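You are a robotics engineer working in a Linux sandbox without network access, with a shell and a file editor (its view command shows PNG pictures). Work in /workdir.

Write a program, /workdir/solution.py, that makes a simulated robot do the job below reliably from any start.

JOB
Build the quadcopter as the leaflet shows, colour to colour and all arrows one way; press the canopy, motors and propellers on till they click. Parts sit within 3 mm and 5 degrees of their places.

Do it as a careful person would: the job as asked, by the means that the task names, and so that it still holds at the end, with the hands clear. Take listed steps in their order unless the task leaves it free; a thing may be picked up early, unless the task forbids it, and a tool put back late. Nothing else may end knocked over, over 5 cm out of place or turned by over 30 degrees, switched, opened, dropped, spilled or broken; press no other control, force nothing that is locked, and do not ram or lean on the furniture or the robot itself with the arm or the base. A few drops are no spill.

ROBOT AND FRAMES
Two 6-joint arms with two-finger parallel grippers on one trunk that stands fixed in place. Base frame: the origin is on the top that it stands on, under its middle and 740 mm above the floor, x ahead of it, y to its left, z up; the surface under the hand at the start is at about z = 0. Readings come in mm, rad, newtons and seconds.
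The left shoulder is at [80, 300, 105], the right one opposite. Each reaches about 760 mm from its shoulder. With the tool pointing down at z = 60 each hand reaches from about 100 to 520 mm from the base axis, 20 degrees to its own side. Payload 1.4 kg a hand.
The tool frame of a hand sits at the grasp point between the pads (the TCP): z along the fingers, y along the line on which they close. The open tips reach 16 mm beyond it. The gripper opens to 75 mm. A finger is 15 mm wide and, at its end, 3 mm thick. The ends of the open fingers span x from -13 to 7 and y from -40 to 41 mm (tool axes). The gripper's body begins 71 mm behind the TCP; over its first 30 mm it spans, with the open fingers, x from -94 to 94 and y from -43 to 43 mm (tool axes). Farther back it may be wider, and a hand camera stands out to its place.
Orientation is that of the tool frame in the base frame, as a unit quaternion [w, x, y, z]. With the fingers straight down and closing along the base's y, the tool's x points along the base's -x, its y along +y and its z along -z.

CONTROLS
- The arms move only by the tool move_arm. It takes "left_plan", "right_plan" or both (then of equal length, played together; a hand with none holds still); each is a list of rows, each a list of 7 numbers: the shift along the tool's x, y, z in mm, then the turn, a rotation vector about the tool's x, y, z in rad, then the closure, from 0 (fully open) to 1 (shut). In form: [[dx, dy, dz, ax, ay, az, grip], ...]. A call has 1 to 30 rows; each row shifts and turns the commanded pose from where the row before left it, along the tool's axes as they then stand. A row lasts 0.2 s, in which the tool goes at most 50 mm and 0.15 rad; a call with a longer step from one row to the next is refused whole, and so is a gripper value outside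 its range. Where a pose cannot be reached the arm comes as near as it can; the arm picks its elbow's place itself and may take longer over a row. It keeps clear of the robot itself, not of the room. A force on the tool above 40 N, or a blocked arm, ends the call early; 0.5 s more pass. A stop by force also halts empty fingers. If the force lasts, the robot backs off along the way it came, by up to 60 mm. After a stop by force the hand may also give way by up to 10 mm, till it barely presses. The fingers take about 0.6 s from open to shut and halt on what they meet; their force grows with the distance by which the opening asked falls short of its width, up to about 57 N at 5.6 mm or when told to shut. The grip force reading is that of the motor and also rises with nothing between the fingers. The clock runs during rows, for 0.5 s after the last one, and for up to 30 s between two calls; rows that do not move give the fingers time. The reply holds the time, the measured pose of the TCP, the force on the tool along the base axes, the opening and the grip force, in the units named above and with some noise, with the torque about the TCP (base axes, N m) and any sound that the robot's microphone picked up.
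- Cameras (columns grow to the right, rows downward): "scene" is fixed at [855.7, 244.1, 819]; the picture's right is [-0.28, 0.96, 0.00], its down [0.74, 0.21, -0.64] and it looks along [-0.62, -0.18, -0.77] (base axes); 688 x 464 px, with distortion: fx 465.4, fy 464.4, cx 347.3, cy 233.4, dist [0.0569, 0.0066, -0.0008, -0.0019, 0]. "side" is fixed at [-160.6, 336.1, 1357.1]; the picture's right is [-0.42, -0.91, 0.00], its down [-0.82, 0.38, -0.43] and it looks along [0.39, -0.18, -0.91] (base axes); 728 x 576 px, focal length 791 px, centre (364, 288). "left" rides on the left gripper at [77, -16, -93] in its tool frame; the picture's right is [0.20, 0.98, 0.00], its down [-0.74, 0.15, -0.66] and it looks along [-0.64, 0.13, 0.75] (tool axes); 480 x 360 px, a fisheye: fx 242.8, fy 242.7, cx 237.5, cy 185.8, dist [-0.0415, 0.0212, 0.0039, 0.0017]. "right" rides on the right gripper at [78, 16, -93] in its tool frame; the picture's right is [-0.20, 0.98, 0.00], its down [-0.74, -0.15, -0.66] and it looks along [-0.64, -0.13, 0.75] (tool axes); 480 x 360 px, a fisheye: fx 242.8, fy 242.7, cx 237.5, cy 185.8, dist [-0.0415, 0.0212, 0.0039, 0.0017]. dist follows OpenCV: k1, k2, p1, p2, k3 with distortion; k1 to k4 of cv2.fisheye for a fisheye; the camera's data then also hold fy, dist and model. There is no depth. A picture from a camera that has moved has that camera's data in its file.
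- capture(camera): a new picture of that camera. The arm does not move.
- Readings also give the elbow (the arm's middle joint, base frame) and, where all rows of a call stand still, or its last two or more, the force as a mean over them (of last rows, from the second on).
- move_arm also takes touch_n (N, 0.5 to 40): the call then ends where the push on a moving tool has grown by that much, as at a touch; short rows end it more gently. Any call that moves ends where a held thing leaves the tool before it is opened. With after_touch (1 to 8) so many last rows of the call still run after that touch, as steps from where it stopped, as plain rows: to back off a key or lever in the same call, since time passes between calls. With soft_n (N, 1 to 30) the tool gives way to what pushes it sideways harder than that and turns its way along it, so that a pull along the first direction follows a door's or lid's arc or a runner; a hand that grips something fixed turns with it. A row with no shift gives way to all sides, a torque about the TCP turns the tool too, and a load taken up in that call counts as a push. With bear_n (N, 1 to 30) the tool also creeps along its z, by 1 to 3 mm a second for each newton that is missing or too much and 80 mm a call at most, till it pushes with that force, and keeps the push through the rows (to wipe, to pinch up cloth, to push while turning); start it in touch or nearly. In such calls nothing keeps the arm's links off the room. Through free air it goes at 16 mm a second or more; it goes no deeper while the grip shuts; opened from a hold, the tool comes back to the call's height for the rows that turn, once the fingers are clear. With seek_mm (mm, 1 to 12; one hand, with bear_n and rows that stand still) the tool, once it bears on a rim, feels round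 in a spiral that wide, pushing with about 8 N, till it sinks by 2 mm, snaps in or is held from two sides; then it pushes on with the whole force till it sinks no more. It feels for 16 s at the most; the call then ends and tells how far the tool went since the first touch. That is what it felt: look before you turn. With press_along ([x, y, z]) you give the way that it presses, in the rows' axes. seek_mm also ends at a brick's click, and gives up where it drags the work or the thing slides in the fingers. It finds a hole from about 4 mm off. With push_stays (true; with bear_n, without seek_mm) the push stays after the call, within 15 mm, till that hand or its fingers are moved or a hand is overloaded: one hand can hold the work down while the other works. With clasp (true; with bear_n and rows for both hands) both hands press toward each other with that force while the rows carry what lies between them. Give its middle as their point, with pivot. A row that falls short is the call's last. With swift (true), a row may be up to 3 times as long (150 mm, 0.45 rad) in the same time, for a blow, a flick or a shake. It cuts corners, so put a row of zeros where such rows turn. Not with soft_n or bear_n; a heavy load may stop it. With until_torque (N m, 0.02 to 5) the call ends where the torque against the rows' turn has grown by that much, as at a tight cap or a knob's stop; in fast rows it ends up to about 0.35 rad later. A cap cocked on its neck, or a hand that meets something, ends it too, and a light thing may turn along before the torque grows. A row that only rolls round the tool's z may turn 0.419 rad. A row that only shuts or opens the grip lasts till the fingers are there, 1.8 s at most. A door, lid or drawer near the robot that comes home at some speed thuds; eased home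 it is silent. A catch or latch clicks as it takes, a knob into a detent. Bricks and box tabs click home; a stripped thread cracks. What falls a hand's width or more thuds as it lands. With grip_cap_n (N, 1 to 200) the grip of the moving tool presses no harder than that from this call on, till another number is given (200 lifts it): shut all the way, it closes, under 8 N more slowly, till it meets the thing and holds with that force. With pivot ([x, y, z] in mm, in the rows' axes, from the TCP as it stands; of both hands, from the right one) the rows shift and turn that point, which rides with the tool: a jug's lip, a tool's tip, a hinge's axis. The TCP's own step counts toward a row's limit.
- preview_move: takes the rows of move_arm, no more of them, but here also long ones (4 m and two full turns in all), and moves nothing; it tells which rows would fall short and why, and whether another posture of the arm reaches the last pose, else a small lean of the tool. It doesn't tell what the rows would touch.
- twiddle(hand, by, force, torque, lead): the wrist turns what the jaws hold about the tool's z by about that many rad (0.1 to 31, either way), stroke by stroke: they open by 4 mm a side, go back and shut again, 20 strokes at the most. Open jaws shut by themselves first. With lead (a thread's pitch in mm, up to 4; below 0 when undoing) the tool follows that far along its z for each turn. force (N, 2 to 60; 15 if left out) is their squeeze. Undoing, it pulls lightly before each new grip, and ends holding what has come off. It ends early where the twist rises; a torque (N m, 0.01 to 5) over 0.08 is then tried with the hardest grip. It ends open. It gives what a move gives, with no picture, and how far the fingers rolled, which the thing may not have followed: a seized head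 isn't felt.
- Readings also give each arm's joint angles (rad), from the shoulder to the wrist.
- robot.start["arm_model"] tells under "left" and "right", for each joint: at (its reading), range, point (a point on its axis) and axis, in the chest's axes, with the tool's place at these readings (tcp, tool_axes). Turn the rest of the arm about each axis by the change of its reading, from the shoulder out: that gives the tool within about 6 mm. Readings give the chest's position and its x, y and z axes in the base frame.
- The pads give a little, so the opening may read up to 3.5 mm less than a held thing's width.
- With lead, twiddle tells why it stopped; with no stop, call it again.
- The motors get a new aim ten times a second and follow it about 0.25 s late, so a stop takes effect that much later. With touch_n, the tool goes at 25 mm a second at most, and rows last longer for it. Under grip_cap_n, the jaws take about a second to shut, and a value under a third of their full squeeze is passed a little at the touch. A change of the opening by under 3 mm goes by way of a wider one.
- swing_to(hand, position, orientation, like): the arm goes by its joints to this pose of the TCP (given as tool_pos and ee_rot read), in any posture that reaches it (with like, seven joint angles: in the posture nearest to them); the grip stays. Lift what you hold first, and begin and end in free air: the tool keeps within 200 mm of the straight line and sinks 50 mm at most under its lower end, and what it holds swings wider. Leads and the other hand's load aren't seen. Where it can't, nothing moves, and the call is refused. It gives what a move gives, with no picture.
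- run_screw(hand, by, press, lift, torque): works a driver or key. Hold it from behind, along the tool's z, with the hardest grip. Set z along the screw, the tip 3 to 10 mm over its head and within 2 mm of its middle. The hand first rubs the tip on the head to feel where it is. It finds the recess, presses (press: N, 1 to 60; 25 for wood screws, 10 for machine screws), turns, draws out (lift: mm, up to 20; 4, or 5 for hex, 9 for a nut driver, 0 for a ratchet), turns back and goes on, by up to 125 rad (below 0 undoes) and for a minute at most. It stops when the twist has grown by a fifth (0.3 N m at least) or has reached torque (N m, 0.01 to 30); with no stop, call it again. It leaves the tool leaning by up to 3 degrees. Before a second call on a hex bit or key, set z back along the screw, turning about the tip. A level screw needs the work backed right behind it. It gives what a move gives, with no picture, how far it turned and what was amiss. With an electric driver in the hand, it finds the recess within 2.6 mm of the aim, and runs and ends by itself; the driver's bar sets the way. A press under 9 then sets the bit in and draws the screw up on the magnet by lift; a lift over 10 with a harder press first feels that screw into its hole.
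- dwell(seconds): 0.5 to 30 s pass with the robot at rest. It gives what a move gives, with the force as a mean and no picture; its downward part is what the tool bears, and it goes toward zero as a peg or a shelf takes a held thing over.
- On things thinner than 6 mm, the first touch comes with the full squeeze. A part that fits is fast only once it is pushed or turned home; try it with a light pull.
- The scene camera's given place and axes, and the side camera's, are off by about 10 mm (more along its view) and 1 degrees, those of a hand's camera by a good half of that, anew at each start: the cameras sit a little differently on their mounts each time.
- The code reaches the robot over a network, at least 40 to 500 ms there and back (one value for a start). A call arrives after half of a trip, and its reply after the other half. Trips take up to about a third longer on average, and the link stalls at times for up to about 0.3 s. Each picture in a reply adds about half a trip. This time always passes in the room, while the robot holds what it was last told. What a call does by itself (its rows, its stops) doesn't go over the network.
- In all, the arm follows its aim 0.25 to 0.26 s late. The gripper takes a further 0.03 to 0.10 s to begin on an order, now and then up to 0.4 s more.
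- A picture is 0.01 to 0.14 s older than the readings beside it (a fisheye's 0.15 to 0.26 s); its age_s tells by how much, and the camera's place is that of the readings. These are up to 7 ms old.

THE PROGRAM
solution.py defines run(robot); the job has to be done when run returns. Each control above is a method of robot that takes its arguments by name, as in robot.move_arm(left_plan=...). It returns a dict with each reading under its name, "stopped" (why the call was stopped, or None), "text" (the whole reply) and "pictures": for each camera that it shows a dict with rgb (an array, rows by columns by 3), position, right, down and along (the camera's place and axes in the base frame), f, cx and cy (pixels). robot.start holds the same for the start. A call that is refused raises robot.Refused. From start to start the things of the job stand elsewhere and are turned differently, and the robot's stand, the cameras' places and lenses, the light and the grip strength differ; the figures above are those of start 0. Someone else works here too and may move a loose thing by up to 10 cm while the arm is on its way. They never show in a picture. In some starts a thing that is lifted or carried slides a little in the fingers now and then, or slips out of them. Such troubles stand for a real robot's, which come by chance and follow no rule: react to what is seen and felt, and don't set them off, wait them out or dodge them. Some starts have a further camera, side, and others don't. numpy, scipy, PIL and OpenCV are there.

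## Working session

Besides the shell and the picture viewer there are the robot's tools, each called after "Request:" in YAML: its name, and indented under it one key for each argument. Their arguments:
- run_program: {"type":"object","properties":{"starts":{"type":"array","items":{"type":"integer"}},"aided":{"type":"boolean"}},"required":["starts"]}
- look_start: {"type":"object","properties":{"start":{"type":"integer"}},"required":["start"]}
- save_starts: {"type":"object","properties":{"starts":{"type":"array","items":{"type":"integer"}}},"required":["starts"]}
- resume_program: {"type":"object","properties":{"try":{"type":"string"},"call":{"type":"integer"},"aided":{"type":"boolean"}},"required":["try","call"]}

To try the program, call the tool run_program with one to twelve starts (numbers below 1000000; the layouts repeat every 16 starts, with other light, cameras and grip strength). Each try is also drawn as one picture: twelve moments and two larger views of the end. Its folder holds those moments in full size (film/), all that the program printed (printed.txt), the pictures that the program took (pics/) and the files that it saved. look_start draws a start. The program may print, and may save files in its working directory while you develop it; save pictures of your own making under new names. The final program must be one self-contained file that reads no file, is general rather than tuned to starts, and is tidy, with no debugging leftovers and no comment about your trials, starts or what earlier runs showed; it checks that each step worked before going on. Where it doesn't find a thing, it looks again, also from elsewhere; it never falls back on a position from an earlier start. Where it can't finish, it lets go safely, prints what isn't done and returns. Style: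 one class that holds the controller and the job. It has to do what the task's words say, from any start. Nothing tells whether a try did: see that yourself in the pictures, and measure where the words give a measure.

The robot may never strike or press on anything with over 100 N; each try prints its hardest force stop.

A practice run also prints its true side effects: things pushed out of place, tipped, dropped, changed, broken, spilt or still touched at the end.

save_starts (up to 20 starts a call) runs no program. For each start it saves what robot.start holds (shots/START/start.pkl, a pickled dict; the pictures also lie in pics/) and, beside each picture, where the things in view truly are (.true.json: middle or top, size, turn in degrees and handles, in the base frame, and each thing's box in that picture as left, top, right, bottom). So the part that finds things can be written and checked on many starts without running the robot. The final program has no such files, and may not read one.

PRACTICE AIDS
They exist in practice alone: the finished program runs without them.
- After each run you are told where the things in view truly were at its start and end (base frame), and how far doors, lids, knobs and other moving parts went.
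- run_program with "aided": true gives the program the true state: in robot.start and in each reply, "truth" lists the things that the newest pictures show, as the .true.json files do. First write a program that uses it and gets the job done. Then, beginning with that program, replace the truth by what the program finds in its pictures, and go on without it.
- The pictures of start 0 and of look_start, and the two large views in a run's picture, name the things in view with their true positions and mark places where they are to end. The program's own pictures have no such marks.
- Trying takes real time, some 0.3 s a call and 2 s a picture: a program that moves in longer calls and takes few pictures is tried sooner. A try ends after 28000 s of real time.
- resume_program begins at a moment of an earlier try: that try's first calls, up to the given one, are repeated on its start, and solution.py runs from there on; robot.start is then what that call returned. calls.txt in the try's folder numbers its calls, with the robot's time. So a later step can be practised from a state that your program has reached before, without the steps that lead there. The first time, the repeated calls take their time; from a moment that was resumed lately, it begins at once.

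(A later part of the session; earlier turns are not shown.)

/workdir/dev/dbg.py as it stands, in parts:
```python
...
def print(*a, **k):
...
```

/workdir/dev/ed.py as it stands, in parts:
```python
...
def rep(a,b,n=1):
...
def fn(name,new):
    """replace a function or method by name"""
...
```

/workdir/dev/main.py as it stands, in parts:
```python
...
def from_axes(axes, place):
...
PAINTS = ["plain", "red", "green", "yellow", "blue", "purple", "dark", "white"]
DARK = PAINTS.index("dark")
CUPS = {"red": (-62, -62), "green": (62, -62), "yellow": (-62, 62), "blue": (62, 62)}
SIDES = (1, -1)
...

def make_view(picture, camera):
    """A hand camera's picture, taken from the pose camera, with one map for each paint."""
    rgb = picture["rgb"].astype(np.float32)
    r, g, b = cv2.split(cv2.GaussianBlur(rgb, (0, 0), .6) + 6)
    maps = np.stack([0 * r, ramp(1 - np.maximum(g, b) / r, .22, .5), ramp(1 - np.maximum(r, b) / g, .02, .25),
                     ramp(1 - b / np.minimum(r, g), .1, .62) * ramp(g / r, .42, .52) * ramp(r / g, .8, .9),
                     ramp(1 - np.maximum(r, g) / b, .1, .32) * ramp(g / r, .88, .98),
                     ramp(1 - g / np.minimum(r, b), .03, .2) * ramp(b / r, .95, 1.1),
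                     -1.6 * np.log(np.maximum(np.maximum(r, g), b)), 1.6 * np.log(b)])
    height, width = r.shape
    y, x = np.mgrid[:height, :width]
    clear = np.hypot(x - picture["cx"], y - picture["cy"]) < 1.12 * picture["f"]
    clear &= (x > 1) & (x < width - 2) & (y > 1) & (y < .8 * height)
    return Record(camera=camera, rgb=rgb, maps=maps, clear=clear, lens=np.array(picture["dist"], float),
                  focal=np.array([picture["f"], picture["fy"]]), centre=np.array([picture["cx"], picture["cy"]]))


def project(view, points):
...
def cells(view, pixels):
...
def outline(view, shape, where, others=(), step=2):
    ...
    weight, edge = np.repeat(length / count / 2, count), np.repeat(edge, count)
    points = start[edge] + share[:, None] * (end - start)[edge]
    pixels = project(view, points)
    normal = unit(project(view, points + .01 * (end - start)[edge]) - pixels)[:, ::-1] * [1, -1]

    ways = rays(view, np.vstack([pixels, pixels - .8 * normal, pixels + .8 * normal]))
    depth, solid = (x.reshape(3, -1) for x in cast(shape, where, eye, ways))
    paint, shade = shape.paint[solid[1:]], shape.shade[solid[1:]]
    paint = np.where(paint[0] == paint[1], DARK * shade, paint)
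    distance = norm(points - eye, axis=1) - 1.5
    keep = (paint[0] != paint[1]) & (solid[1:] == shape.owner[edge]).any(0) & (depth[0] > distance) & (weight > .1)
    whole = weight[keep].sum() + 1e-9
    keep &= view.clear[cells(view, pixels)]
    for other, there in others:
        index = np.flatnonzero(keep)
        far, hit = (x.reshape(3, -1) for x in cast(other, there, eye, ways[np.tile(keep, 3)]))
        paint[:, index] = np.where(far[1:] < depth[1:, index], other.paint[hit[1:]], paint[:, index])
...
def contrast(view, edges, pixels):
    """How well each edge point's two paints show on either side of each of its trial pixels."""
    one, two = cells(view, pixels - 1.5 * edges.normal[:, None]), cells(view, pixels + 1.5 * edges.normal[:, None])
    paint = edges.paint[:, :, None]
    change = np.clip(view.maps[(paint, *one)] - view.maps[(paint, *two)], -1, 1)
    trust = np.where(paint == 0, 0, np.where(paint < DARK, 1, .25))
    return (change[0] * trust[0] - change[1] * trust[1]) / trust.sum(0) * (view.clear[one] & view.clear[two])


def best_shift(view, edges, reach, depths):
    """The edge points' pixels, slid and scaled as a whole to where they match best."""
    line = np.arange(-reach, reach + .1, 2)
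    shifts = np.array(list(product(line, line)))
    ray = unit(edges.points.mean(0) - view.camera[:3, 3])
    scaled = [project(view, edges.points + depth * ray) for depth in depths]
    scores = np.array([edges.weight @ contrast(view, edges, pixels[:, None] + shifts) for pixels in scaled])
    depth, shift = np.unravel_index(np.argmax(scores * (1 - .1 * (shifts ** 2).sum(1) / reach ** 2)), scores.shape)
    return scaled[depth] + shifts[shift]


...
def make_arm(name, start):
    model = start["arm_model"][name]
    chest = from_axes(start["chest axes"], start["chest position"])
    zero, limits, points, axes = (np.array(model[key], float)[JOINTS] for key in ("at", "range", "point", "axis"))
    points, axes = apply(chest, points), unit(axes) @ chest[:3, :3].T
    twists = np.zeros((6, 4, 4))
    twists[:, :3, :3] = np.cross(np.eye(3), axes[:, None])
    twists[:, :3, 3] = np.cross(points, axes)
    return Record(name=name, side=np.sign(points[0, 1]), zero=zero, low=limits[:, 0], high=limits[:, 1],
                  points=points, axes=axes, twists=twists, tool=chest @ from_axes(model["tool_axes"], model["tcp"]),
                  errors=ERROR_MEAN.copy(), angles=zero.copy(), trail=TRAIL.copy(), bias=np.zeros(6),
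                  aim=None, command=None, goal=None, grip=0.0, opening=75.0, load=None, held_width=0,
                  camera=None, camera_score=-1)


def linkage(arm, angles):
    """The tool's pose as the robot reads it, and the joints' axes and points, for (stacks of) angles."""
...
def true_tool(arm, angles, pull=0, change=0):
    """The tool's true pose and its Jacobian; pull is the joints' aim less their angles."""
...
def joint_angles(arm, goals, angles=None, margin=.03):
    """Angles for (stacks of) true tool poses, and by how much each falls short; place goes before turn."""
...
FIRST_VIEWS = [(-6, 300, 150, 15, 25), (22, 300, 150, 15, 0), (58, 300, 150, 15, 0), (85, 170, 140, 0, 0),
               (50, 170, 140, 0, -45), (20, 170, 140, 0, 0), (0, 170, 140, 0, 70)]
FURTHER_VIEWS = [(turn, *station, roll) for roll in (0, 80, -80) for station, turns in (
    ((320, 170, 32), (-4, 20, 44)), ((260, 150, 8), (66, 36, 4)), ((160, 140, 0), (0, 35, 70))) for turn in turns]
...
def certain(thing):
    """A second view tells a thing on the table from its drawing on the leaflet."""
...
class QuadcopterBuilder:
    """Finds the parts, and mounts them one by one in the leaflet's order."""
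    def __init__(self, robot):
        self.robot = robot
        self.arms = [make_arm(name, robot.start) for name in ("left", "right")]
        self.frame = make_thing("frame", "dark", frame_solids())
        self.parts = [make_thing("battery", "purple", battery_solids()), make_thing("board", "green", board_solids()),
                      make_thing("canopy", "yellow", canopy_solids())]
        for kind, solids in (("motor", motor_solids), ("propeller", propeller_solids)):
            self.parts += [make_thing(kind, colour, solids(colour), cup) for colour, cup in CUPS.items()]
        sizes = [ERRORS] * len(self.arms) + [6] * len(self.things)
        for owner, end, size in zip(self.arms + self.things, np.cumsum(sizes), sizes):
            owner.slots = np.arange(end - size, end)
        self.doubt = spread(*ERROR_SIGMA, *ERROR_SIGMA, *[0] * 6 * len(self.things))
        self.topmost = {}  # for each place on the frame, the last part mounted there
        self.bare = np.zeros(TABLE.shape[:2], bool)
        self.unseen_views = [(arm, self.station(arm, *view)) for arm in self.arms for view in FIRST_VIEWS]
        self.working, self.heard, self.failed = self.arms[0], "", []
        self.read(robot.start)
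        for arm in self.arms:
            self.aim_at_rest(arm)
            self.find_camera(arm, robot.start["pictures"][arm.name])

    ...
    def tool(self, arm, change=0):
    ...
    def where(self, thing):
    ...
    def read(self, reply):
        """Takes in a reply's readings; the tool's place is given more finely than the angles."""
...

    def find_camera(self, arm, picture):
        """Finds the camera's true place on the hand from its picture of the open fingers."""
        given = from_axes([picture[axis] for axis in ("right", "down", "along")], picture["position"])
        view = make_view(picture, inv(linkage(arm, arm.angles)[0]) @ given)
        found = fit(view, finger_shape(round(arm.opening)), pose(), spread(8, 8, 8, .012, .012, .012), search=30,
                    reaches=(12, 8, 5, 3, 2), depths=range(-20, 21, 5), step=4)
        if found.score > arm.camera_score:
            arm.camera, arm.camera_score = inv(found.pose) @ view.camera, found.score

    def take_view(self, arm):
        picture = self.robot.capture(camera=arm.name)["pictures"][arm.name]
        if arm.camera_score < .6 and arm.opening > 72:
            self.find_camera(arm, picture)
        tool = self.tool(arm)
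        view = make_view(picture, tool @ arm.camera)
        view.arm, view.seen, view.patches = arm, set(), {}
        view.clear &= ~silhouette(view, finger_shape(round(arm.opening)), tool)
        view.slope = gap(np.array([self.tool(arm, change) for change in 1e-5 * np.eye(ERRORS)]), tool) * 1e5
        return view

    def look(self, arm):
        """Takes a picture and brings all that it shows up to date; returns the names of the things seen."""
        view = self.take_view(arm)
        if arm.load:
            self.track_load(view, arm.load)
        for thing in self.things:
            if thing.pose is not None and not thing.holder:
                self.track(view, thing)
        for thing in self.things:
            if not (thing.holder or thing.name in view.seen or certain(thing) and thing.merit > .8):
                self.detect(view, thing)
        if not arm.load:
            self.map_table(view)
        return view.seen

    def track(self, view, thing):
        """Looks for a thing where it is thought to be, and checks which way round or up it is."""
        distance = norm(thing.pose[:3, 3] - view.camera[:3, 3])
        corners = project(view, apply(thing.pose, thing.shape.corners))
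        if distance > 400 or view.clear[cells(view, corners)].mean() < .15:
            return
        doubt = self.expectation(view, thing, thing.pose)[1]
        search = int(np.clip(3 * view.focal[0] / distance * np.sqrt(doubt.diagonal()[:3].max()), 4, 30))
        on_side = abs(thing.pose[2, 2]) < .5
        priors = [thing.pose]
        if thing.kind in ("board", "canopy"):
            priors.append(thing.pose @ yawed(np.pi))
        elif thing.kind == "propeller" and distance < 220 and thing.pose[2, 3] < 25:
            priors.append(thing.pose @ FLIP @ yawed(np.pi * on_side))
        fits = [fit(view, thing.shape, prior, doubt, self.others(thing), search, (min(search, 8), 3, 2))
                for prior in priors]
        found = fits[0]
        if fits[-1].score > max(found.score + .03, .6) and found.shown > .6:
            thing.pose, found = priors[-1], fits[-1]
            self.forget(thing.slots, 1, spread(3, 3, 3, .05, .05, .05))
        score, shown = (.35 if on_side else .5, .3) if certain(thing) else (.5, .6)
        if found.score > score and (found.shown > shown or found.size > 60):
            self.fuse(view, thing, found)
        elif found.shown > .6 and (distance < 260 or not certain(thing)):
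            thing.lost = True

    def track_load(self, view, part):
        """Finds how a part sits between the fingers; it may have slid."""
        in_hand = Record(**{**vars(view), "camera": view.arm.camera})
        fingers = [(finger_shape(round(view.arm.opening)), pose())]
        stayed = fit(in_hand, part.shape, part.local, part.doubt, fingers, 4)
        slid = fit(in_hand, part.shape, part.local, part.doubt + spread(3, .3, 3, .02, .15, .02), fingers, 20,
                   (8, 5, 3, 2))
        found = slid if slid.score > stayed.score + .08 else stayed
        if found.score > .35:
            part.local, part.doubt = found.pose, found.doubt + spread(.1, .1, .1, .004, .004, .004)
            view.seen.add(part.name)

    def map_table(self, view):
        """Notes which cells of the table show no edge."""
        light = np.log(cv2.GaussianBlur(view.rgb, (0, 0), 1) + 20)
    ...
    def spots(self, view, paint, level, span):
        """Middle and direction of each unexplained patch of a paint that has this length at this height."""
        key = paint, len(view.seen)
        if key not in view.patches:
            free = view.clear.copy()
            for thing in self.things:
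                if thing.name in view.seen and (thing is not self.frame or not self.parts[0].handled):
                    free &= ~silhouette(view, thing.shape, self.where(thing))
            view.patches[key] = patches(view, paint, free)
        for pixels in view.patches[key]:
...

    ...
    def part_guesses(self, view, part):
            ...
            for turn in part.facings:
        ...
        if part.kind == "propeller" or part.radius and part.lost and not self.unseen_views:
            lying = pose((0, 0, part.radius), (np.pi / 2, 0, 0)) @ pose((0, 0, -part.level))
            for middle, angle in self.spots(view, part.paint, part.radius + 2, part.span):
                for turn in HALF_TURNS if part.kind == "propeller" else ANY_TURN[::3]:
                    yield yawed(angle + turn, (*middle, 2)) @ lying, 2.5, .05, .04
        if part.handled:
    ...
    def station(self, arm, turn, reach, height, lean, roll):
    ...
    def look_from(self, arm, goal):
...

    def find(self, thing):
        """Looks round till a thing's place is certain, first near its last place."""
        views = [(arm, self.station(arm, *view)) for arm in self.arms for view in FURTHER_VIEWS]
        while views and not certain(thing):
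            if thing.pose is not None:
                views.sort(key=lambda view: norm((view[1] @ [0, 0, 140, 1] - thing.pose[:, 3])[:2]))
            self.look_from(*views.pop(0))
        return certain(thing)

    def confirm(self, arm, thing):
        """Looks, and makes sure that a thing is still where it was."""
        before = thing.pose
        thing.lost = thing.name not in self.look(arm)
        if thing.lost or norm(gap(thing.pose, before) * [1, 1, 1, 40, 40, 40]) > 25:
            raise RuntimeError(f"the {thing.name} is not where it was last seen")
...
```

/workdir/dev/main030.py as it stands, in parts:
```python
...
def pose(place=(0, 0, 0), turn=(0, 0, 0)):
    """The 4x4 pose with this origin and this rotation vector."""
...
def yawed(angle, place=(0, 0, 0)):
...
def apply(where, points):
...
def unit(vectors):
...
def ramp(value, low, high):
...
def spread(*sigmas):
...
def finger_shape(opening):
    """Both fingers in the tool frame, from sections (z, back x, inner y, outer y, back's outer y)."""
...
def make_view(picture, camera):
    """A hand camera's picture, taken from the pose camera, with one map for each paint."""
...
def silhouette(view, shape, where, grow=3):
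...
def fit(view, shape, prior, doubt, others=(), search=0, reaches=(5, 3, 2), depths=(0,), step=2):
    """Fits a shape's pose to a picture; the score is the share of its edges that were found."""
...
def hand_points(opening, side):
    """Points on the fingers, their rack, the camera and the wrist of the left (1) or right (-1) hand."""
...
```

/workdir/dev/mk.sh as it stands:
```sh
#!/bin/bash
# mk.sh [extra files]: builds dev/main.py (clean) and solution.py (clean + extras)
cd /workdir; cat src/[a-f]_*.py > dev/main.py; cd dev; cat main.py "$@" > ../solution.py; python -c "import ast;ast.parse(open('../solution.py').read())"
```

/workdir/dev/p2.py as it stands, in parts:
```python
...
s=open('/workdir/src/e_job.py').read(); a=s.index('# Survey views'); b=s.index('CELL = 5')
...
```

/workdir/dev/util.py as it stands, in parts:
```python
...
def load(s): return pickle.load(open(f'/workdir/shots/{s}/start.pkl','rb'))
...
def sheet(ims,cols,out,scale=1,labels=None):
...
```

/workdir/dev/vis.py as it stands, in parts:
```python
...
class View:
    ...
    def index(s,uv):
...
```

Request:
resume_program:
  try: "031_start115"
  call: 95

```text
start 115: the program ran to its end; ended at 122 s after 72 calls; force stops 0; side effects: none; picture: runs/033_start115/film.png
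truly, at the start (base frame, mm): quadcopter frame middle [313.0, 42.0, 22.0], turned -85.0 degrees; flight battery middle [164.0, 175.0, 9.0], turned 77.0 degrees; flight board middle [377.0, 314.0, 18.0], turned -180.0 degrees; canopy middle [325.0, -130.0, 26.0], turned 175.0 degrees; red motor middle [289.0, 163.0, 15.0], turned 100.0 degrees; green motor middle [176.0, 117.0, 15.0], turned 135.0 degrees; yellow motor middle [186.0, -8.0, 15.0], turned 69.0 degrees; blue motor middle [14.0, -169.0, 15.0], turned -175.0 degrees; red propeller middle [117.0, 67.0, 8.0], turned 153.0 degrees; green propeller middle [243.0, -293.0, 8.0], turned -21.0 degrees; yellow propeller middle [221.0, 399.0, 9.0], turned 66.0 degrees; blue propeller middle [180.0, -75.0, 12.0], turned -172.0 degrees; first quadcopter tray middle [280.0, 295.0, 6.0], turned -90.0 degrees; quadcopter leaflet middle [538.0, 137.0, 133.0], turned -85.0 degrees; second quadcopter tray middle [280.0, -155.0, 6.0], turned -90.0 degrees; purple plug middle [486.0, 501.0, 7.0], turned 90.0 degrees
truly, at the end (base frame, mm): quadcopter frame middle [313.0, 42.0, 22.0], turned -85.0 degrees; flight battery middle [73.0, 206.0, 9.0], turned 77.0 degrees; flight board middle [377.0, 314.0, 18.0], turned -180.0 degrees; canopy middle [325.0, -130.0, 26.0], turned 175.0 degrees; red motor middle [289.0, 163.0, 15.0], turned 100.0 degrees; green motor middle [176.0, 117.0, 15.0], turned 135.0 degrees; yellow motor middle [186.0, -8.0, 15.0], turned 69.0 degrees; blue motor middle [14.0, -169.0, 15.0], turned -175.0 degrees; red propeller middle [117.0, 67.0, 8.0], turned 153.0 degrees; green propeller middle [243.0, -293.0, 8.0], turned -21.0 degrees; yellow propeller middle [221.0, 399.0, 9.0], turned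 66.0 degrees; blue propeller middle [180.0, -75.0, 12.0], turned -172.0 degrees; first quadcopter tray middle [280.0, 295.0, 6.0], turned -90.0 degrees; second quadcopter tray middle [280.0, -155.0, 6.0], turned -90.0 degrees; purple plug middle [486.0, 501.0, 7.0], turned 90.0 degrees; quadcopter leaflet middle [538.0, 137.0, 133.0], turned -85.0 degrees
)]
left -12 [("left hand would fall short: row 17, 18, 19, 21, 22, 25, 26, 29, 30 (row 17: the arm would meet the robot's body; short by 24", [7, 8, 9]), ("left hand would fall short: row 17, 18, 21, 22, 25, 26, 29, 30 (row 17: the arm would meet the robot's body; short by 26", [10]), ("left hand would fall short: row 17, 18, 19, 21, 22, 25, 26, 29, 30 (row 17: the arm would meet the robot's body; short by 26", [11]), ("left hand would fall short: row 16, 17, 18, 19, 20, 21, 22, 25, 26, 29, 30 (row 16: the arm would meet the robot's body; short by 7", [12])]
left 12 [("left hand would fall short: row 17, 18, 19, 20, 21, 24, 25, 26, 27, 28 (row 17: the arm would meet the robot's body; short by 27", [0, 1]), ("left hand would fall short: row 16, 17, 18, 19, 20, 21, 24, 25, 26, 27, 28, 29 (row 16: the arm would meet the robot's body; short by 9", [2]), ("left hand would fall short: row 16, 17, 18, 19, 20, 21, 25, 26, 27, 28, 29 (row 16: the arm would meet the robot's body; short by 13", [3]), ("left hand would fall short: row 16, 17, 18, 19, 20, 21, 25, 26, 27, 28 (row 16: the arm would meet the robot's body; short by 8", [4])]
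left -24 [("left hand would fall short: row 17, 18, 19, 20, 21, 25, 26, 27, 28 (row 17: the arm would meet the robot's body; short by 27", [7]), ("left hand would fall short: row 17, 18, 19, 20, 21, 22, 24, 25, 26, 28, 29, 30 (row 17: the arm would meet the robot's body; short by 26", [8, 9, 10]), ("left hand would fall short: row 17, 18, 19, 20, 21, 25, 26, 27, 28 (row 17: the arm would meet the robot's body; short by 28", [11]), ("left hand would fall short: row 17, 18, 19, 20, 21, 25, 26, 27, 28, 29 (row 17: the arm would meet the robot's body; short by 28", [12])]
left 24 [("left hand would fall short: row 16, 17, 18, 19, 20, 21, 24, 25, 26, 27, 28, 29 (row 16: the arm would meet the robot's body; short by 5", [0]), ("left hand would fall short: row 16, 17, 18, 19, 20, 21, 24, 25, 26, 27, 28, 29 (row 16: the arm would meet the robot's body; short by 4", [1]), ("left hand would fall short: row 17, 18, 19, 20, 21, 24, 25, 26, 27, 28, 29 (row 17: the arm would meet the robot's body; short by 29", [2]), ("left hand would fall short: row 17, 18, 19, 20, 21, 25, 26, 27, 28, 29 (row 17: the arm would meet the robot's body; short by 29", [3])]
left hand would fall short: row 17, 18, 19, 20, 21, 25, 26, 27, 28, 29 (row 17: the arm would meet the robot's body; short by 19.0 mm and 0.227 rad; another posture of the arm reaches the last pose)
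```

```bash
cd /workdir/dev; ./mk.sh; grep ^right ../runs/033_start115/printed.txt | sed 's/right hand would fall short: //g; s/the arm would meet//g; s/, /,/g' | cut -c1-420
```

```text
right 0 [('t hand would fall short: row 14,15,16,17,18,19,20,21,22,23,24,25,26,27,28,29,30 (row 14:  the other arm; short by 58',[2]),('t hand would fall short: row 14,15,16,17,18,19,20,21,22,23,24,25,26,27,28,29,30 (row 14:  the other arm; short by 51',[3]),('t hand would fall short: row 14,15,16,17,18,19,20,21,22,23,24,25,26,27,28,29,30 (row 14:  the other arm; short by 40',[4]),('t hand would fall short: row 14,15
right -12 [("row 17,18,19,20,25,26,27,28 (row 17:  the robot's body; short by 18",[7,10]),("row 17,18,19,20,25,26,27,28 (row 17:  the robot's body; short by 19",[8,9]),('row 14,15,17,18,19,20,22,23,25,26,27,28,30 (row 14:  the other arm; short by 8',[11]),('t hand would fall short: row 14,15,16,17,18,19,20,21,22,23,24,25,26,27,28,29,30 (row 14:  the other arm; short by 27',[12])]
right 12 [("and would fall short: row 14,15,16,17,18,19,20,21,22,23,24,25,26,27,28,29,30 (row 14:  the robot's body; short by 24",[0]),("ght hand would fall short: row 14,15,16,17,18,19,20,21,22,23,24,25,26,27,28,29 (row 14:  the robot's body; short by 8",[1]),('t hand would fall short: row 14,15,16,17,18,19,20,21,22,23,24,25,26,27,28,29,30 (row 14:  the other arm; short by 57',[2]),('t hand would fall short: row 14,
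right -24 [("row 17,18,19,20,25,26,27,28 (row 17:  the robot's body; short by 19",[7,10,11,12,13]),("row 17,18,19,20,25,26,27,28 (row 17:  the robot's body; short by 18",[8,9])]
right 24 [("row 17,18,19,20,21,24,25,26,27,28,29 (row 17:  the robot's body; short by 20",[0]),("row 17,18,19,20,25,26,27,28 (row 17:  the robot's body; short by 18",[1,2]),("row 17,18,19,20,25,26,27,28 (row 17:  the robot's body; short by 20",[3,4,5]),("row 17,18,19,20,25,26,27,28 (row 17:  the robot's body; short by 19",[6])]
row 17,18,19,20,25,26,27,28 (row 17:  the robot's body; short by 19.0 mm and 0.0 rad; another posture of the arm reaches the last pose)
```

```bash
cd /workdir/dev; export OMP_NUM_THREADS=1; cat > q13.py <<'E'
import pickle,glob,sys
from main030 import *
np.set_printoptions(precision=1,suppress=True,linewidth=200)
H={'battery':18,'board':14,'canopy':45,'motor':30,'propeller':17}
def old(v,sh,L,D,F):
    a=fit(v,sh,L,D,F,4); b=fit(v,sh,L,D+spread(3,.3,3,.02,.15,.02),F,20,(8,5,3,2)); return b if b.score>a.score+.08 else a
def new(v,sh,L,D,F):
    a=fit(v,sh,L,D,F,4); b=fit(v,sh,L,D+spread(1.5,.3,5,.02,.15,.02),F,20,(8,5,3,2)); return b if b.score+.1*ramp((b.pose-L)[2,3],1.5,3)>a.score+.08 else a
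def new2(v,sh,L,D,F):
    a=fit(v,sh,L,D,F,4); b=fit(v,sh,L,D+spread(3,.3,3,.02,.15,.02),F,20,(8,5,3,2)); c=fit(v,sh,L,D+spread(0,0,6,0,.02,0),F,12,(5,3,2))
    return max((a.score,0,a),(b.score-.08,1,b),(c.score-.08+.12*ramp((c.pose-L)[2,3],1.5,3),2,c))[2]
m=eval(sys.argv[1]); E={k:[] for k in H}
for f in sorted(glob.glob('/tmp/ih_030*.pkl')):
    out,_=pickle.load(open(f,'rb')); prev=None
    for o in out:
        if prev is None or not np.allclose(prev,o['local']): L,D,k=o['local'],o['doubt'],0; L0=L
        prev=o['post']; k+=1
        if k>3: continue
        v=make_view(o['pic'],o['cam']); F=[(finger_shape(round(o['opening'])),pose())]; v.clear&=~silhouette(v,*F[0])
        r=m(v,o['shape'],L,D,F)
        if r.score>.35: L,D=r.pose,r.doubt+spread(.1,.1,.1,.004,.004,.004)
        T={t['name']:t for t in o['truth']}; t=[x for n,x in T.items() if n.endswith(o['name'])]; Fr=T.get('quadcopter frame')
        if k==3 and t and Fr:
            t=t[0]; est=apply(o['tool']@L,np.array([[0,0,H[o['kind']]/2]]))[0]; e=apply(inv(o['frame']),est[None])[0]
            tr=apply(inv(yawed(np.radians(Fr['yaw']),(*Fr['centre'][:2],0))),np.array([[*t['centre'][:2],np.mean(t['foot_top_z'])]]))[0]
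            ax=unit((inv(o['frame'])@o['tool'])[:2,0]); E[o['kind']].append((f[11:-4],o['n'],(tr-e)[:2]@ax,(tr-e)[2],*(L-L0)[[0,2],3]))
for k,R in E.items():
    a=np.array([r[2:] for r in R]); print(sys.argv[1],k,a.mean(0)[:2],a.std(0)[:2].round(2).tolist(),[(r[0],r[1],*np.round(r[2:],1).tolist()) for r in R if norm(r[2:4]-a.mean(0)[:2])>2.3 or r[5]>2.5])
E
python q13.py old > /tmp/a0 & python q13.py new >/tmp/a1; wait; python q13.py new2 > /tmp/a2; paste -d'\n' /tmp/a0 /tmp/a1 /tmp/a2 | sed "s/'start//g; s/'//g; s/, / /g"
python - <<'E'
import pickle
from main030 import *
np.set_printoptions(precision=0,suppress=True,linewidth=200)
_,path=pickle.load(open('/tmp/ih_030_start79.pkl','rb')); R=[]
for n,a,T in path:
    hp=hand_points(75,1 if a=='left' else -1); P=apply(T,hp); s=P@[1,0,-.3]; s[np.abs(P[...,1]+60)>215]=0; i=np.unravel_index(s.argmax(),s.shape); R.append((s.max().round(),n,a,P[i],hp[i[1]],T[i[0],:3,3]))
for r in sorted(R,key=lambda r:-r[0])[:12:2]: print(*r)
E
grep PICK ../runs/030_start79/dbg.txt | cut -c1-100
```

```text
old battery [-0.4 -0.2] [1.02 1.1] [(_start86 77 -2.9 -2.9 3.2 0.7) (_start86 167 -2.6 -2.8 3.1 2.5)]
new battery [-0.1  0.2] [0.35 0.26] [(_start86 77 -0.3 0.4 0.2 4.0) (_start86 167 -0.4 -0.1 0.7 5.2)]
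new2 battery [-0.   0.2] [0.36 0.24] [(_start86 77 -0.5 0.2 0.5 3.8) (_start86 167 -0.0 0.3 0.4 5.7)]
old board [0.6 0.6] [0.36 0.27] []
new board [0.6 0.6] [0.36 0.27] []
new2 board [0.6 0.6] [0.36 0.27] []
old canopy [-0.2  0.1] [0.54 0.26] []
new canopy [-0.2  0.1] [0.54 0.26] []
new2 canopy [-0.2  0.1] [0.54 0.26] []
old motor [-0.3  1.3] [0.72 0.81] [(_start39 273 -2.8 -3.4 2.1 0.8)]
new motor [-0.3  1.3] [0.68 0.59] [(_start39 273 -0.2 0.1 0.4 4.6) (_start46 271 -1.9 -0.6 -0.4 -1.5) (_start79 266 -1.8 -0.6 -0.6 -2.2)]
new2 motor [-0.3  1.3] [0.63 0.46] [(_start39 273 0.0 0.5 0.3 5.0)]
old propeller [-0.5 -0.4] [0.57 0.67] [(_start87 483 -1.1 -2.8 3.3 -2.7)]
new propeller [-0.4 -0.4] [0.6 0.83] [(_start39 505 1.0 2.6 0.8 2.1) (_start51 478 -1.6 -2.9 1.8 -3.2) (_start87 483 -0.8 -2.8 2.8 -2.7)]
new2 propeller [-0.5 -0.4] [0.56 0.73] [(_start51 478 -1.5 -2.7 1.6 -3.0) (_start87 483 -1.1 -2.8 3.3 -2.7)]
541.0 406 left [575. 153. 111.] [-94. -43. -71.] [508. 197.  15.]
541.0 408 left [575. 147. 115.] [-94. -43. -71.] [510. 191.  18.]
536.0 409 left [575. 149. 129.] [-94. -43. -71.] [510. 192.  30.]
534.0 403 left [575. 151. 137.] [-94. -43. -71.] [509. 195.  40.]
515.0 413 left [576. 151. 202.] [-94. -43. -71.] [512. 195. 104.]
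483.0 288 right [ 507. -228.   81.] [ 96.  36. -76.] [ 477. -338.   24.]
== PICK battery right [238.9 154.5   3.2] tilt 0.0 lean 10 10 q [1.2 1.  0.8 1.2 1.5 0. ] (0.3s)
== PICK board right [347.3  84.7   9.9] tilt 9.3 lean 0 0 q [ 1.   0.8  1.   1.3  1.7 -1.9] (0.3s)
== PICK canopy right [ 278.7 -263.9    3.3] tilt 0.8 lean 0 0 q [0.1 0.1 2.1 1.  1.5 0.4] (0.3s)
== PICK canopy right [ 193.  -146.8   -0.2] tilt 1.2 lean 0 0 q [ 0.6 -0.1  2.3  1.   1.6  1.2] (0.3
== PICK red motor right [428.7 124.3  -1.8] tilt 0.1 lean 30 30 q [0.8 0.9 1.  0.8 1.6 0. ] (0.3s)
== PICK green motor right [ 201.  -284.3    2.4] tilt 0.3 lean 0 0 q [-0.1 -0.3  2.4  1.   1.5  0.6]
== PICK yellow motor left [171.2 219.6   2.9] tilt 0.2 lean 20 20 q [ 0.8 -0.6  2.6  1.   1.9  1.4] 
== PICK blue motor right [ 477.2 -341.    -1.1] tilt 0.3 lean 10 10 q [-0.1  0.6  1.3  1.2  1.7  1.4
== PICK red propeller right [ 75.8 111.7   0.1] tilt 0.2 lean 0 0 q [ 1.6  0.6  1.4  1.1  1.5 -1.2] 
== PICK green propeller right [126.6 -50.3  -0.2] tilt 0.2 lean 10 10 q [ 1.3  0.   2.2  0.8  1.4 -1
== PICK yellow propeller left [513.2 194.2  -0.5] tilt 1.3 lean 20 20 q [0.3 0.6 1.4 0.7 1.7 0.2] (1
== PICK blue propeller right [ 102.  -152.3    0.4] tilt 0.2 lean 0 0 q [ 1.1 -0.2  2.5  0.9  1.5  0
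```

```bash
cd /workdir/dev; export OMP_NUM_THREADS=1; python - <<'E'
from ed import *
rep('''def make_view(picture, camera):
    """A hand camera's picture, taken from the pose camera, with one map for each paint."""
    rgb = picture["rgb"].astype(np.float32)
''','''def make_view(picture, camera, balance):
    """A hand camera's picture, taken from the pose camera and freed of its colour cast, with a map for each paint."""
    rgb = (picture["rgb"] * balance).astype(np.float32)
''')
rep("ramp(1 - np.maximum(r, g) / b, .1, .32) * ramp(g / r, .88, .98)","ramp(1 - np.maximum(r, g) / b, .06, .29) * ramp(g / r, .83, .93)")
rep('''    scores = np.array([edges.weight @ contrast(view, edges, pixels[:, None] + shifts) for pixels in scaled])''',
'''    weight = edges.weight * TRUST[edges.paint].max(0)
    scores = np.array([weight @ contrast(view, edges, pixels[:, None] + shifts) for pixels in scaled])''')
rep("    trust = np.where(paint == 0, 0, np.where(paint < DARK, 1, .25))\n","    trust = TRUST[paint]\n")
rep('''DARK = PAINTS.index("dark")
''','''TRUST = np.array([0, 1, 1, 1, 1, 1, .25, .25])  # in each paint as the mark of an edge
FINGER_TINT = np.array([1.06, 1, .92])  # red, green and blue of the fingers without a colour cast
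''')
rep("DARK * shade",'PAINTS.index("dark") * shade')
rep("camera=None, camera_score=-1)","camera=None, camera_score=-1, balance=np.ones(3))")
fn('find_camera','''
    def find_camera(self, arm, picture):
        """Finds the camera's true place on the hand, and its colour cast, from its picture of the open fingers."""
        given = from_axes([picture[axis] for axis in ("right", "down", "along")], picture["position"])
        view = make_view(picture, inv(linkage(arm, arm.angles)[0]) @ given, 1)
        fingers = finger_shape(round(arm.opening))
        found = fit(view, fingers, pose(), spread(8, 8, 8, .012, .012, .012), search=30,
                    reaches=(12, 8, 5, 3, 2), depths=range(-20, 21, 5), step=4)
        if found.score > arm.camera_score:
            arm.camera, arm.camera_score = inv(found.pose) @ view.camera, found.score
            grey = np.median(view.rgb[silhouette(view, fingers, found.pose, 0) & view.clear], 0) + 6
            arm.balance = np.clip(FINGER_TINT * grey[1] / grey, .8, 1.25)
''')
rep("make_view(picture, tool @ arm.camera)","make_view(picture, tool @ arm.camera, arm.balance)")
fn('track_load','''
    def track_load(self, view, part):
        """Finds how a part sits between the fingers; it may have been knocked askew, or have slid toward the tips."""
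        in_hand = Record(**{**vars(view), "camera": view.arm.camera})
        fingers = [(finger_shape(round(view.arm.opening)), pose())]
        stayed, askew, slid = (fit(in_hand, part.shape, part.local, part.doubt + doubt, fingers, *search)
                               for doubt, *search in ((0, 4), (spread(3, .3, 3, .02, .15, .02), 20, (8, 5, 3, 2)),
                                                      (spread(0, 0, 6, 0, .02, 0), 12)))
        far_enough = ramp((slid.pose - part.local)[2, 3], 1.5, 3)
        found = (stayed, askew, slid)[np.argmax([stayed.score + .08, askew.score, slid.score + .12 * far_enough])]
        if found.score > .35:
            part.local, part.doubt = found.pose, found.doubt + spread(.1, .1, .1, .004, .004, .004)
            view.seen.add(part.name)
''')
rep("if distance > 400 or view.clear","if distance > (260 if thing.lost else 400) or view.clear")
rep("                if thing.name in view.seen and (thing is not self.frame or not self.parts[0].handled):",
    "                if (thing.name in view.seen or certain(thing)) and not (thing is self.frame and self.parts[0].handled):")
E
./mk.sh; cat > cov.py <<'E'
import pickle
from main import *
from util import sheet
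start,_=pickle.load(open('../runs/032_start120/log.pkl','rb')); b=QuadcopterBuilder(Record(start=start))
G=np.moveaxis(np.mgrid[-40:620:10,-560:561:10,15:16][...,0],0,-1).astype(float)
def cover(arm,s):
    goal=b.station(arm,*s); tool=true_tool(arm,joint_angles(arm,goal)[0])[0]
    v=make_view(start['pictures'][arm.name],tool@arm.camera,1); v.clear&=~silhouette(v,finger_shape(75),tool,5); c=cv2.erode(v.clear.astype(np.uint8),np.ones((15,15)))>0
    d=v.camera[:3,3]-G; r=norm(d,axis=2); return c[cells(v,project(v,G))]&(r<370)&(d[...,2]/r<np.cos(np.radians(28)))
def show(V):
    n=sum(cover(a,s).astype(int) for a in b.arms for s in V)
    im=cv2.resize(np.array([[0,0,200],[0,200,255],[0,200,0],[0,110,0]],np.uint8)[n.clip(0,3)],None,fx=5,fy=5,interpolation=0)
    for x,y in ((0,0),(60,300),(60,-300)): cv2.circle(im,((y+565)//2,(x+45)//2),20,(0,0,0),-1)
    for y in (300,-300): cv2.circle(im,((y+565)//2,52),260,(0,0,0),1)
    return im
if __name__=='__main__':
    F2=[(-6,300,150,15,25),(22,300,150,15,0),(58,300,150,15,0),(85,170,140,0,0),(50,170,140,0,-45),(20,170,140,0,0),(30,230,110,0,95),(0,170,140,0,70)]
    sheet([show(FIRST_VIEWS),show(FURTHER_VIEWS),show(F2),show(F2[:6]+[(5,230,110,0,-95)]+F2[7:])],2,'../v/a.png',1,['first','further','F2','F3'])
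E
python cov.py
```

```text
(no output)
```

View /workdir/v/a.png

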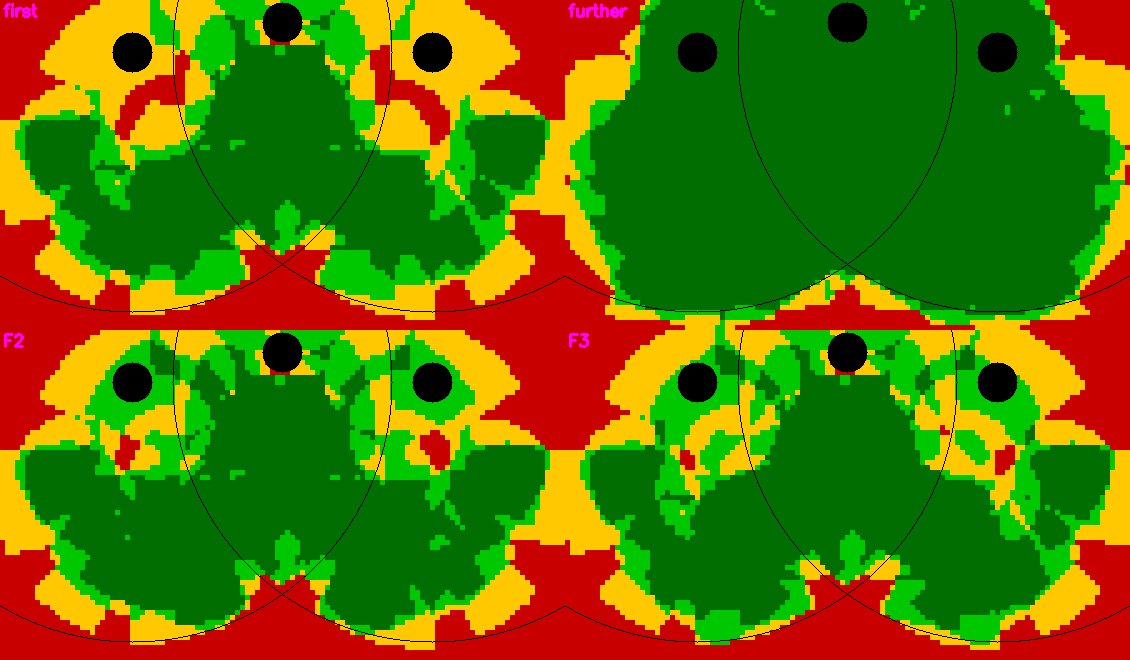

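```bash
cd /workdir/dev; export OMP_NUM_THREADS=1; python - <<'E'
from cov import *
a=b.arms[0]
n0=sum(cover(x,s).astype(int) for x in b.arms for s in FIRST_VIEWS)
r=norm(G[...,:2]-[60,300],axis=2); W=(G[...,1]>0)&(G[...,1]<480)&(r>85)&(r<500)&(G[...,0]>40)
C={s:cover(a,s) for s in product((0,15,30,45,60),(170,220,270,320),(110,140),(0,15),(-105,-80,-45,0,45,80,105))}
val=lambda n:(.25**n)[W].sum()
print(val(n0),(n0[W]==0).sum(),(n0[W]==1).sum())
best=sorted(C,key=lambda s:val(n0+C[s]))[:8]
for s in best: n=n0+C[s]; print(s,round(val(n)),(n[W]==0).sum(),(n[W]==1).sum(),n[21,83],apply(b.station(a,*s),hand_points(75,1))[:,0].max().round())
E
```

```text
351.1446838378906 196 473
(0, 220, 140, 0, 105) 201 69 366 1 343.0
(0, 270, 110, 0, 105) 207 82 326 1 393.0
(0, 270, 140, 0, 105) 209 86 316 1 393.0
(0, 270, 140, 0, 80) 209 76 367 1 393.0
(0, 270, 110, 0, 80) 210 83 333 1 393.0
(0, 270, 110, 0, -80) 212 86 326 1 393.0
(0, 170, 110, 0, 105) 212 68 427 1 293.0
(30, 270, 140, 0, 80) 212 69 424 1 389.0
```

```bash
cd /workdir/dev; export OMP_NUM_THREADS=1; python - <<'E'
from cov import *
a=b.arms[0]
r=norm(G[...,:2]-[60,300],axis=2); W=(G[...,1]>0)&(G[...,1]<460)&(r>85)&(r<480)&(G[...,0]>10)&(G[...,0]<490)
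def cv(s): c=cover(a,s); return (c.astype(int)+c[:,::-1])[W]
C={s:cv(s) for s in [*product((0,15,30,45,60),(170,220,270,300),(140,),(0,15),(-100,-80,-45,0,45,80,100)),*FIRST_VIEWS]}
val=lambda V:(.3**sum(C[s] for s in V)).sum()
for extra in (1,2):
    V=list(FIRST_VIEWS)+[FIRST_VIEWS[0]]*extra
    for it in range(3):
        for k in range(len(V)-1,6 if it==0 else 3,-1): V[k]=min(C,key=lambda s:val(V[:k]+[s]+V[k+1:]))
        n=sum(C[s] for s in V); print(extra,it,V[4:],round(val(V)),np.bincount(n)[:3],[int(cover(a,s)[21,83]) for s in V])
print(np.bincount(sum(C[s] for s in FIRST_VIEWS))[:3])
E
```

```text
1 0 [(50, 170, 140, 0, -45), (20, 170, 140, 0, 0), (0, 170, 140, 0, 70), (30, 300, 140, 0, 80)] 175 [ 26 315 424] [0, 0, 0, 0, 0, 0, 0, 1]
1 1 [(60, 170, 140, 0, 45), (0, 220, 140, 0, 100), (15, 170, 140, 0, 45), (30, 300, 140, 0, 80)] 111 [  4 138 523] [0, 0, 0, 0, 1, 1, 0, 1]
1 2 [(60, 170, 140, 0, 45), (0, 220, 140, 0, 100), (15, 170, 140, 0, 45), (45, 270, 140, 0, 100)] 103 [  2 103 561] [0, 0, 0, 0, 1, 1, 0, 0]
2 0 [(50, 170, 140, 0, -45), (20, 170, 140, 0, 0), (0, 170, 140, 0, 70), (15, 170, 140, 0, 45), (30, 300, 140, 0, 80)] 114 [  8 162 463] [0, 0, 0, 0, 0, 0, 0, 0, 1]
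2 1 [(60, 170, 140, 15, 0), (15, 220, 140, 0, 100), (0, 220, 140, 0, 45), (15, 220, 140, 0, 45), (45, 300, 140, 0, 80)] 74 [  3  44 436] [0, 0, 0, 0, 0, 1, 0, 0, 1]
2 2 [(60, 170, 140, 15, 0), (0, 220, 140, 0, 100), (0, 220, 140, 0, 45), (15, 220, 140, 0, 45), (30, 270, 140, 0, 100)] 70 [  3  33 402] [0, 0, 0, 0, 0, 1, 0, 0, 1]
[132 395 355]
```

```bash
cd /workdir/dev; export OMP_NUM_THREADS=1; python - <<'E'
from ed import *
rep('''               (50, 170, 140, 0, -45), (20, 170, 140, 0, 0), (0, 170, 140, 0, 70)]''','''               (50, 170, 140, 0, -45), (60, 170, 140, 0, 45), (30, 300, 140, 0, 80), (15, 170, 140, 0, 45),
               (0, 220, 140, 0, 100)]''')
fn('find','''
    def find(self, thing):
        """Looks round till a thing's place is certain, first near its last place and from where it hasn't yet."""
        def effort(view):
            away = 0 if thing.pose is None else norm((view.tool @ [0, 0, 140, 1] - thing.pose[:, 3])[:2])
            return away + 100 * view.sought.count(thing.name)

        views = list(self.further_views)
        while views and not certain(thing):
            view, *views = sorted(views, key=effort)
            view.sought.append(thing.name)
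            self.look_from(view.arm, view.tool)
        return certain(thing)
''')
rep('''        self.working, self.heard, self.failed = self.arms[0], "", []
''','''        self.further_views = [Record(arm=arm, tool=self.station(arm, *view), sought=[])
                              for arm in self.arms for view in FURTHER_VIEWS]
        self.working, self.heard, self.failed = self.arms[0], "", []
''')
rep("yield yawed(angle + turn, (*middle, 2)) @ lying, 2.5, .05, .04","yield yawed(angle + turn, (*middle, 2)) @ lying, 2.5, .05, handicap")
rep('''pose((0, 0, -part.level))
''','''pose((0, 0, -part.level))
            handicap = .12 if part.kind == "motor" and not part.handled else .04
''')
E
./mk.sh; cat > sv.py <<'E'
# survey replay: which things are known after the first 14 pictures
import sys,pickle,glob,importlib
M=importlib.import_module(sys.argv[1]); globals().update({k:v for k,v in vars(M).items() if k[0]!='_'})
tot=np.zeros(4,int); done=set()
for f in sorted(glob.glob('../runs/02[67]*/log.pkl')+glob.glob('../runs/03[02]*/log.pkl'))[::-1]:
    start,log=pickle.load(open(f,'rb')); st=f.split('/')[2][9:]
    if start['time_s']>1 or st in done: continue
    done.add(st); R=Record(start=start); b=QuadcopterBuilder(R); c=0; T={}
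    for n,(k,kw,r) in enumerate(log,1):
        if 'left_joint angles' in r: b.read(r)
        if k=='capture':
            arm=b.arms[kw['camera']=='right']; arm.aim=arm.angles+arm.bias+kw['pull']; R.capture=lambda camera:r; b.look(arm); c+=1
            T.update({t['name']:t for t in r['truth']})
            if c==14: break
    o=[]
    for p in b.things:
        t=[x for n,x in T.items() if n.endswith(p.name)]
        s=1 if p.lost else 3 if not t or norm(p.pose[:2,3]-t[0]['centre'][:2])>30 else 0 if certain(p) else 2; tot[s]+=1
        if s: o.append(p.name[0]+p.kind[:2]+' L1F'[s])
    if o: print(st,*o,end='; ')
print(sys.argv[1],len(done),'certain/lost/once/false',tot)
E
python sv.py main030 > /tmp/a0 & python sv.py main; wait; cat /tmp/a0
```

```text
120 bmoL; 87 ymo1 rpr1; 86 rpr1 ypr1; 79 ypr1; 46 bboL; 44 bmo1; 39 ymo1 rpr1; 102 yprL; 70 yprL; 63 ypr1; 41 ypr1; 40 bmoL; 38 yprL; 23 rpr1; 59 rpr1; 54 yprL; 43 rpr1; 35 bmo1; main 28 certain/lost/once/false [315   7  14   0]
120 bmoL; 87 ymo1 rpr1; 86 rpr1 ypr1; 79 bmo1 ypr1; 75 bboL; 46 bmo1; 44 bmo1; 39 rpr1; 102 yprL; 70 yprL; 63 ypr1; 41 ypr1; 40 bmoL; 38 bmo1 yprL; 37 bmoL; 23 rpr1; 59 rpr1; 54 yprL; 43 rpr1; 35 bmo1; main030 28 certain/lost/once/false [312   8  16   0]
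```

```bash
cd /workdir/dev; export OMP_NUM_THREADS=1; timeout 500 python mock.py 3 8 2>&1 | tail -4 | cut -c1-250; ./mk.sh dbg.py
```

```text
3 8s 395 cca:l20 bmo:l10 ypr:l20 [The quadcopter is built.] {'mast': (17, 'bmot'), 'leaf': (-7, 't')}
8 8s 408 bbo:r10 cca:r10 gmo:r10 bmo:r10 ypr:l10 [The quadcopter is built.] {'mast': (25, 't')}
```

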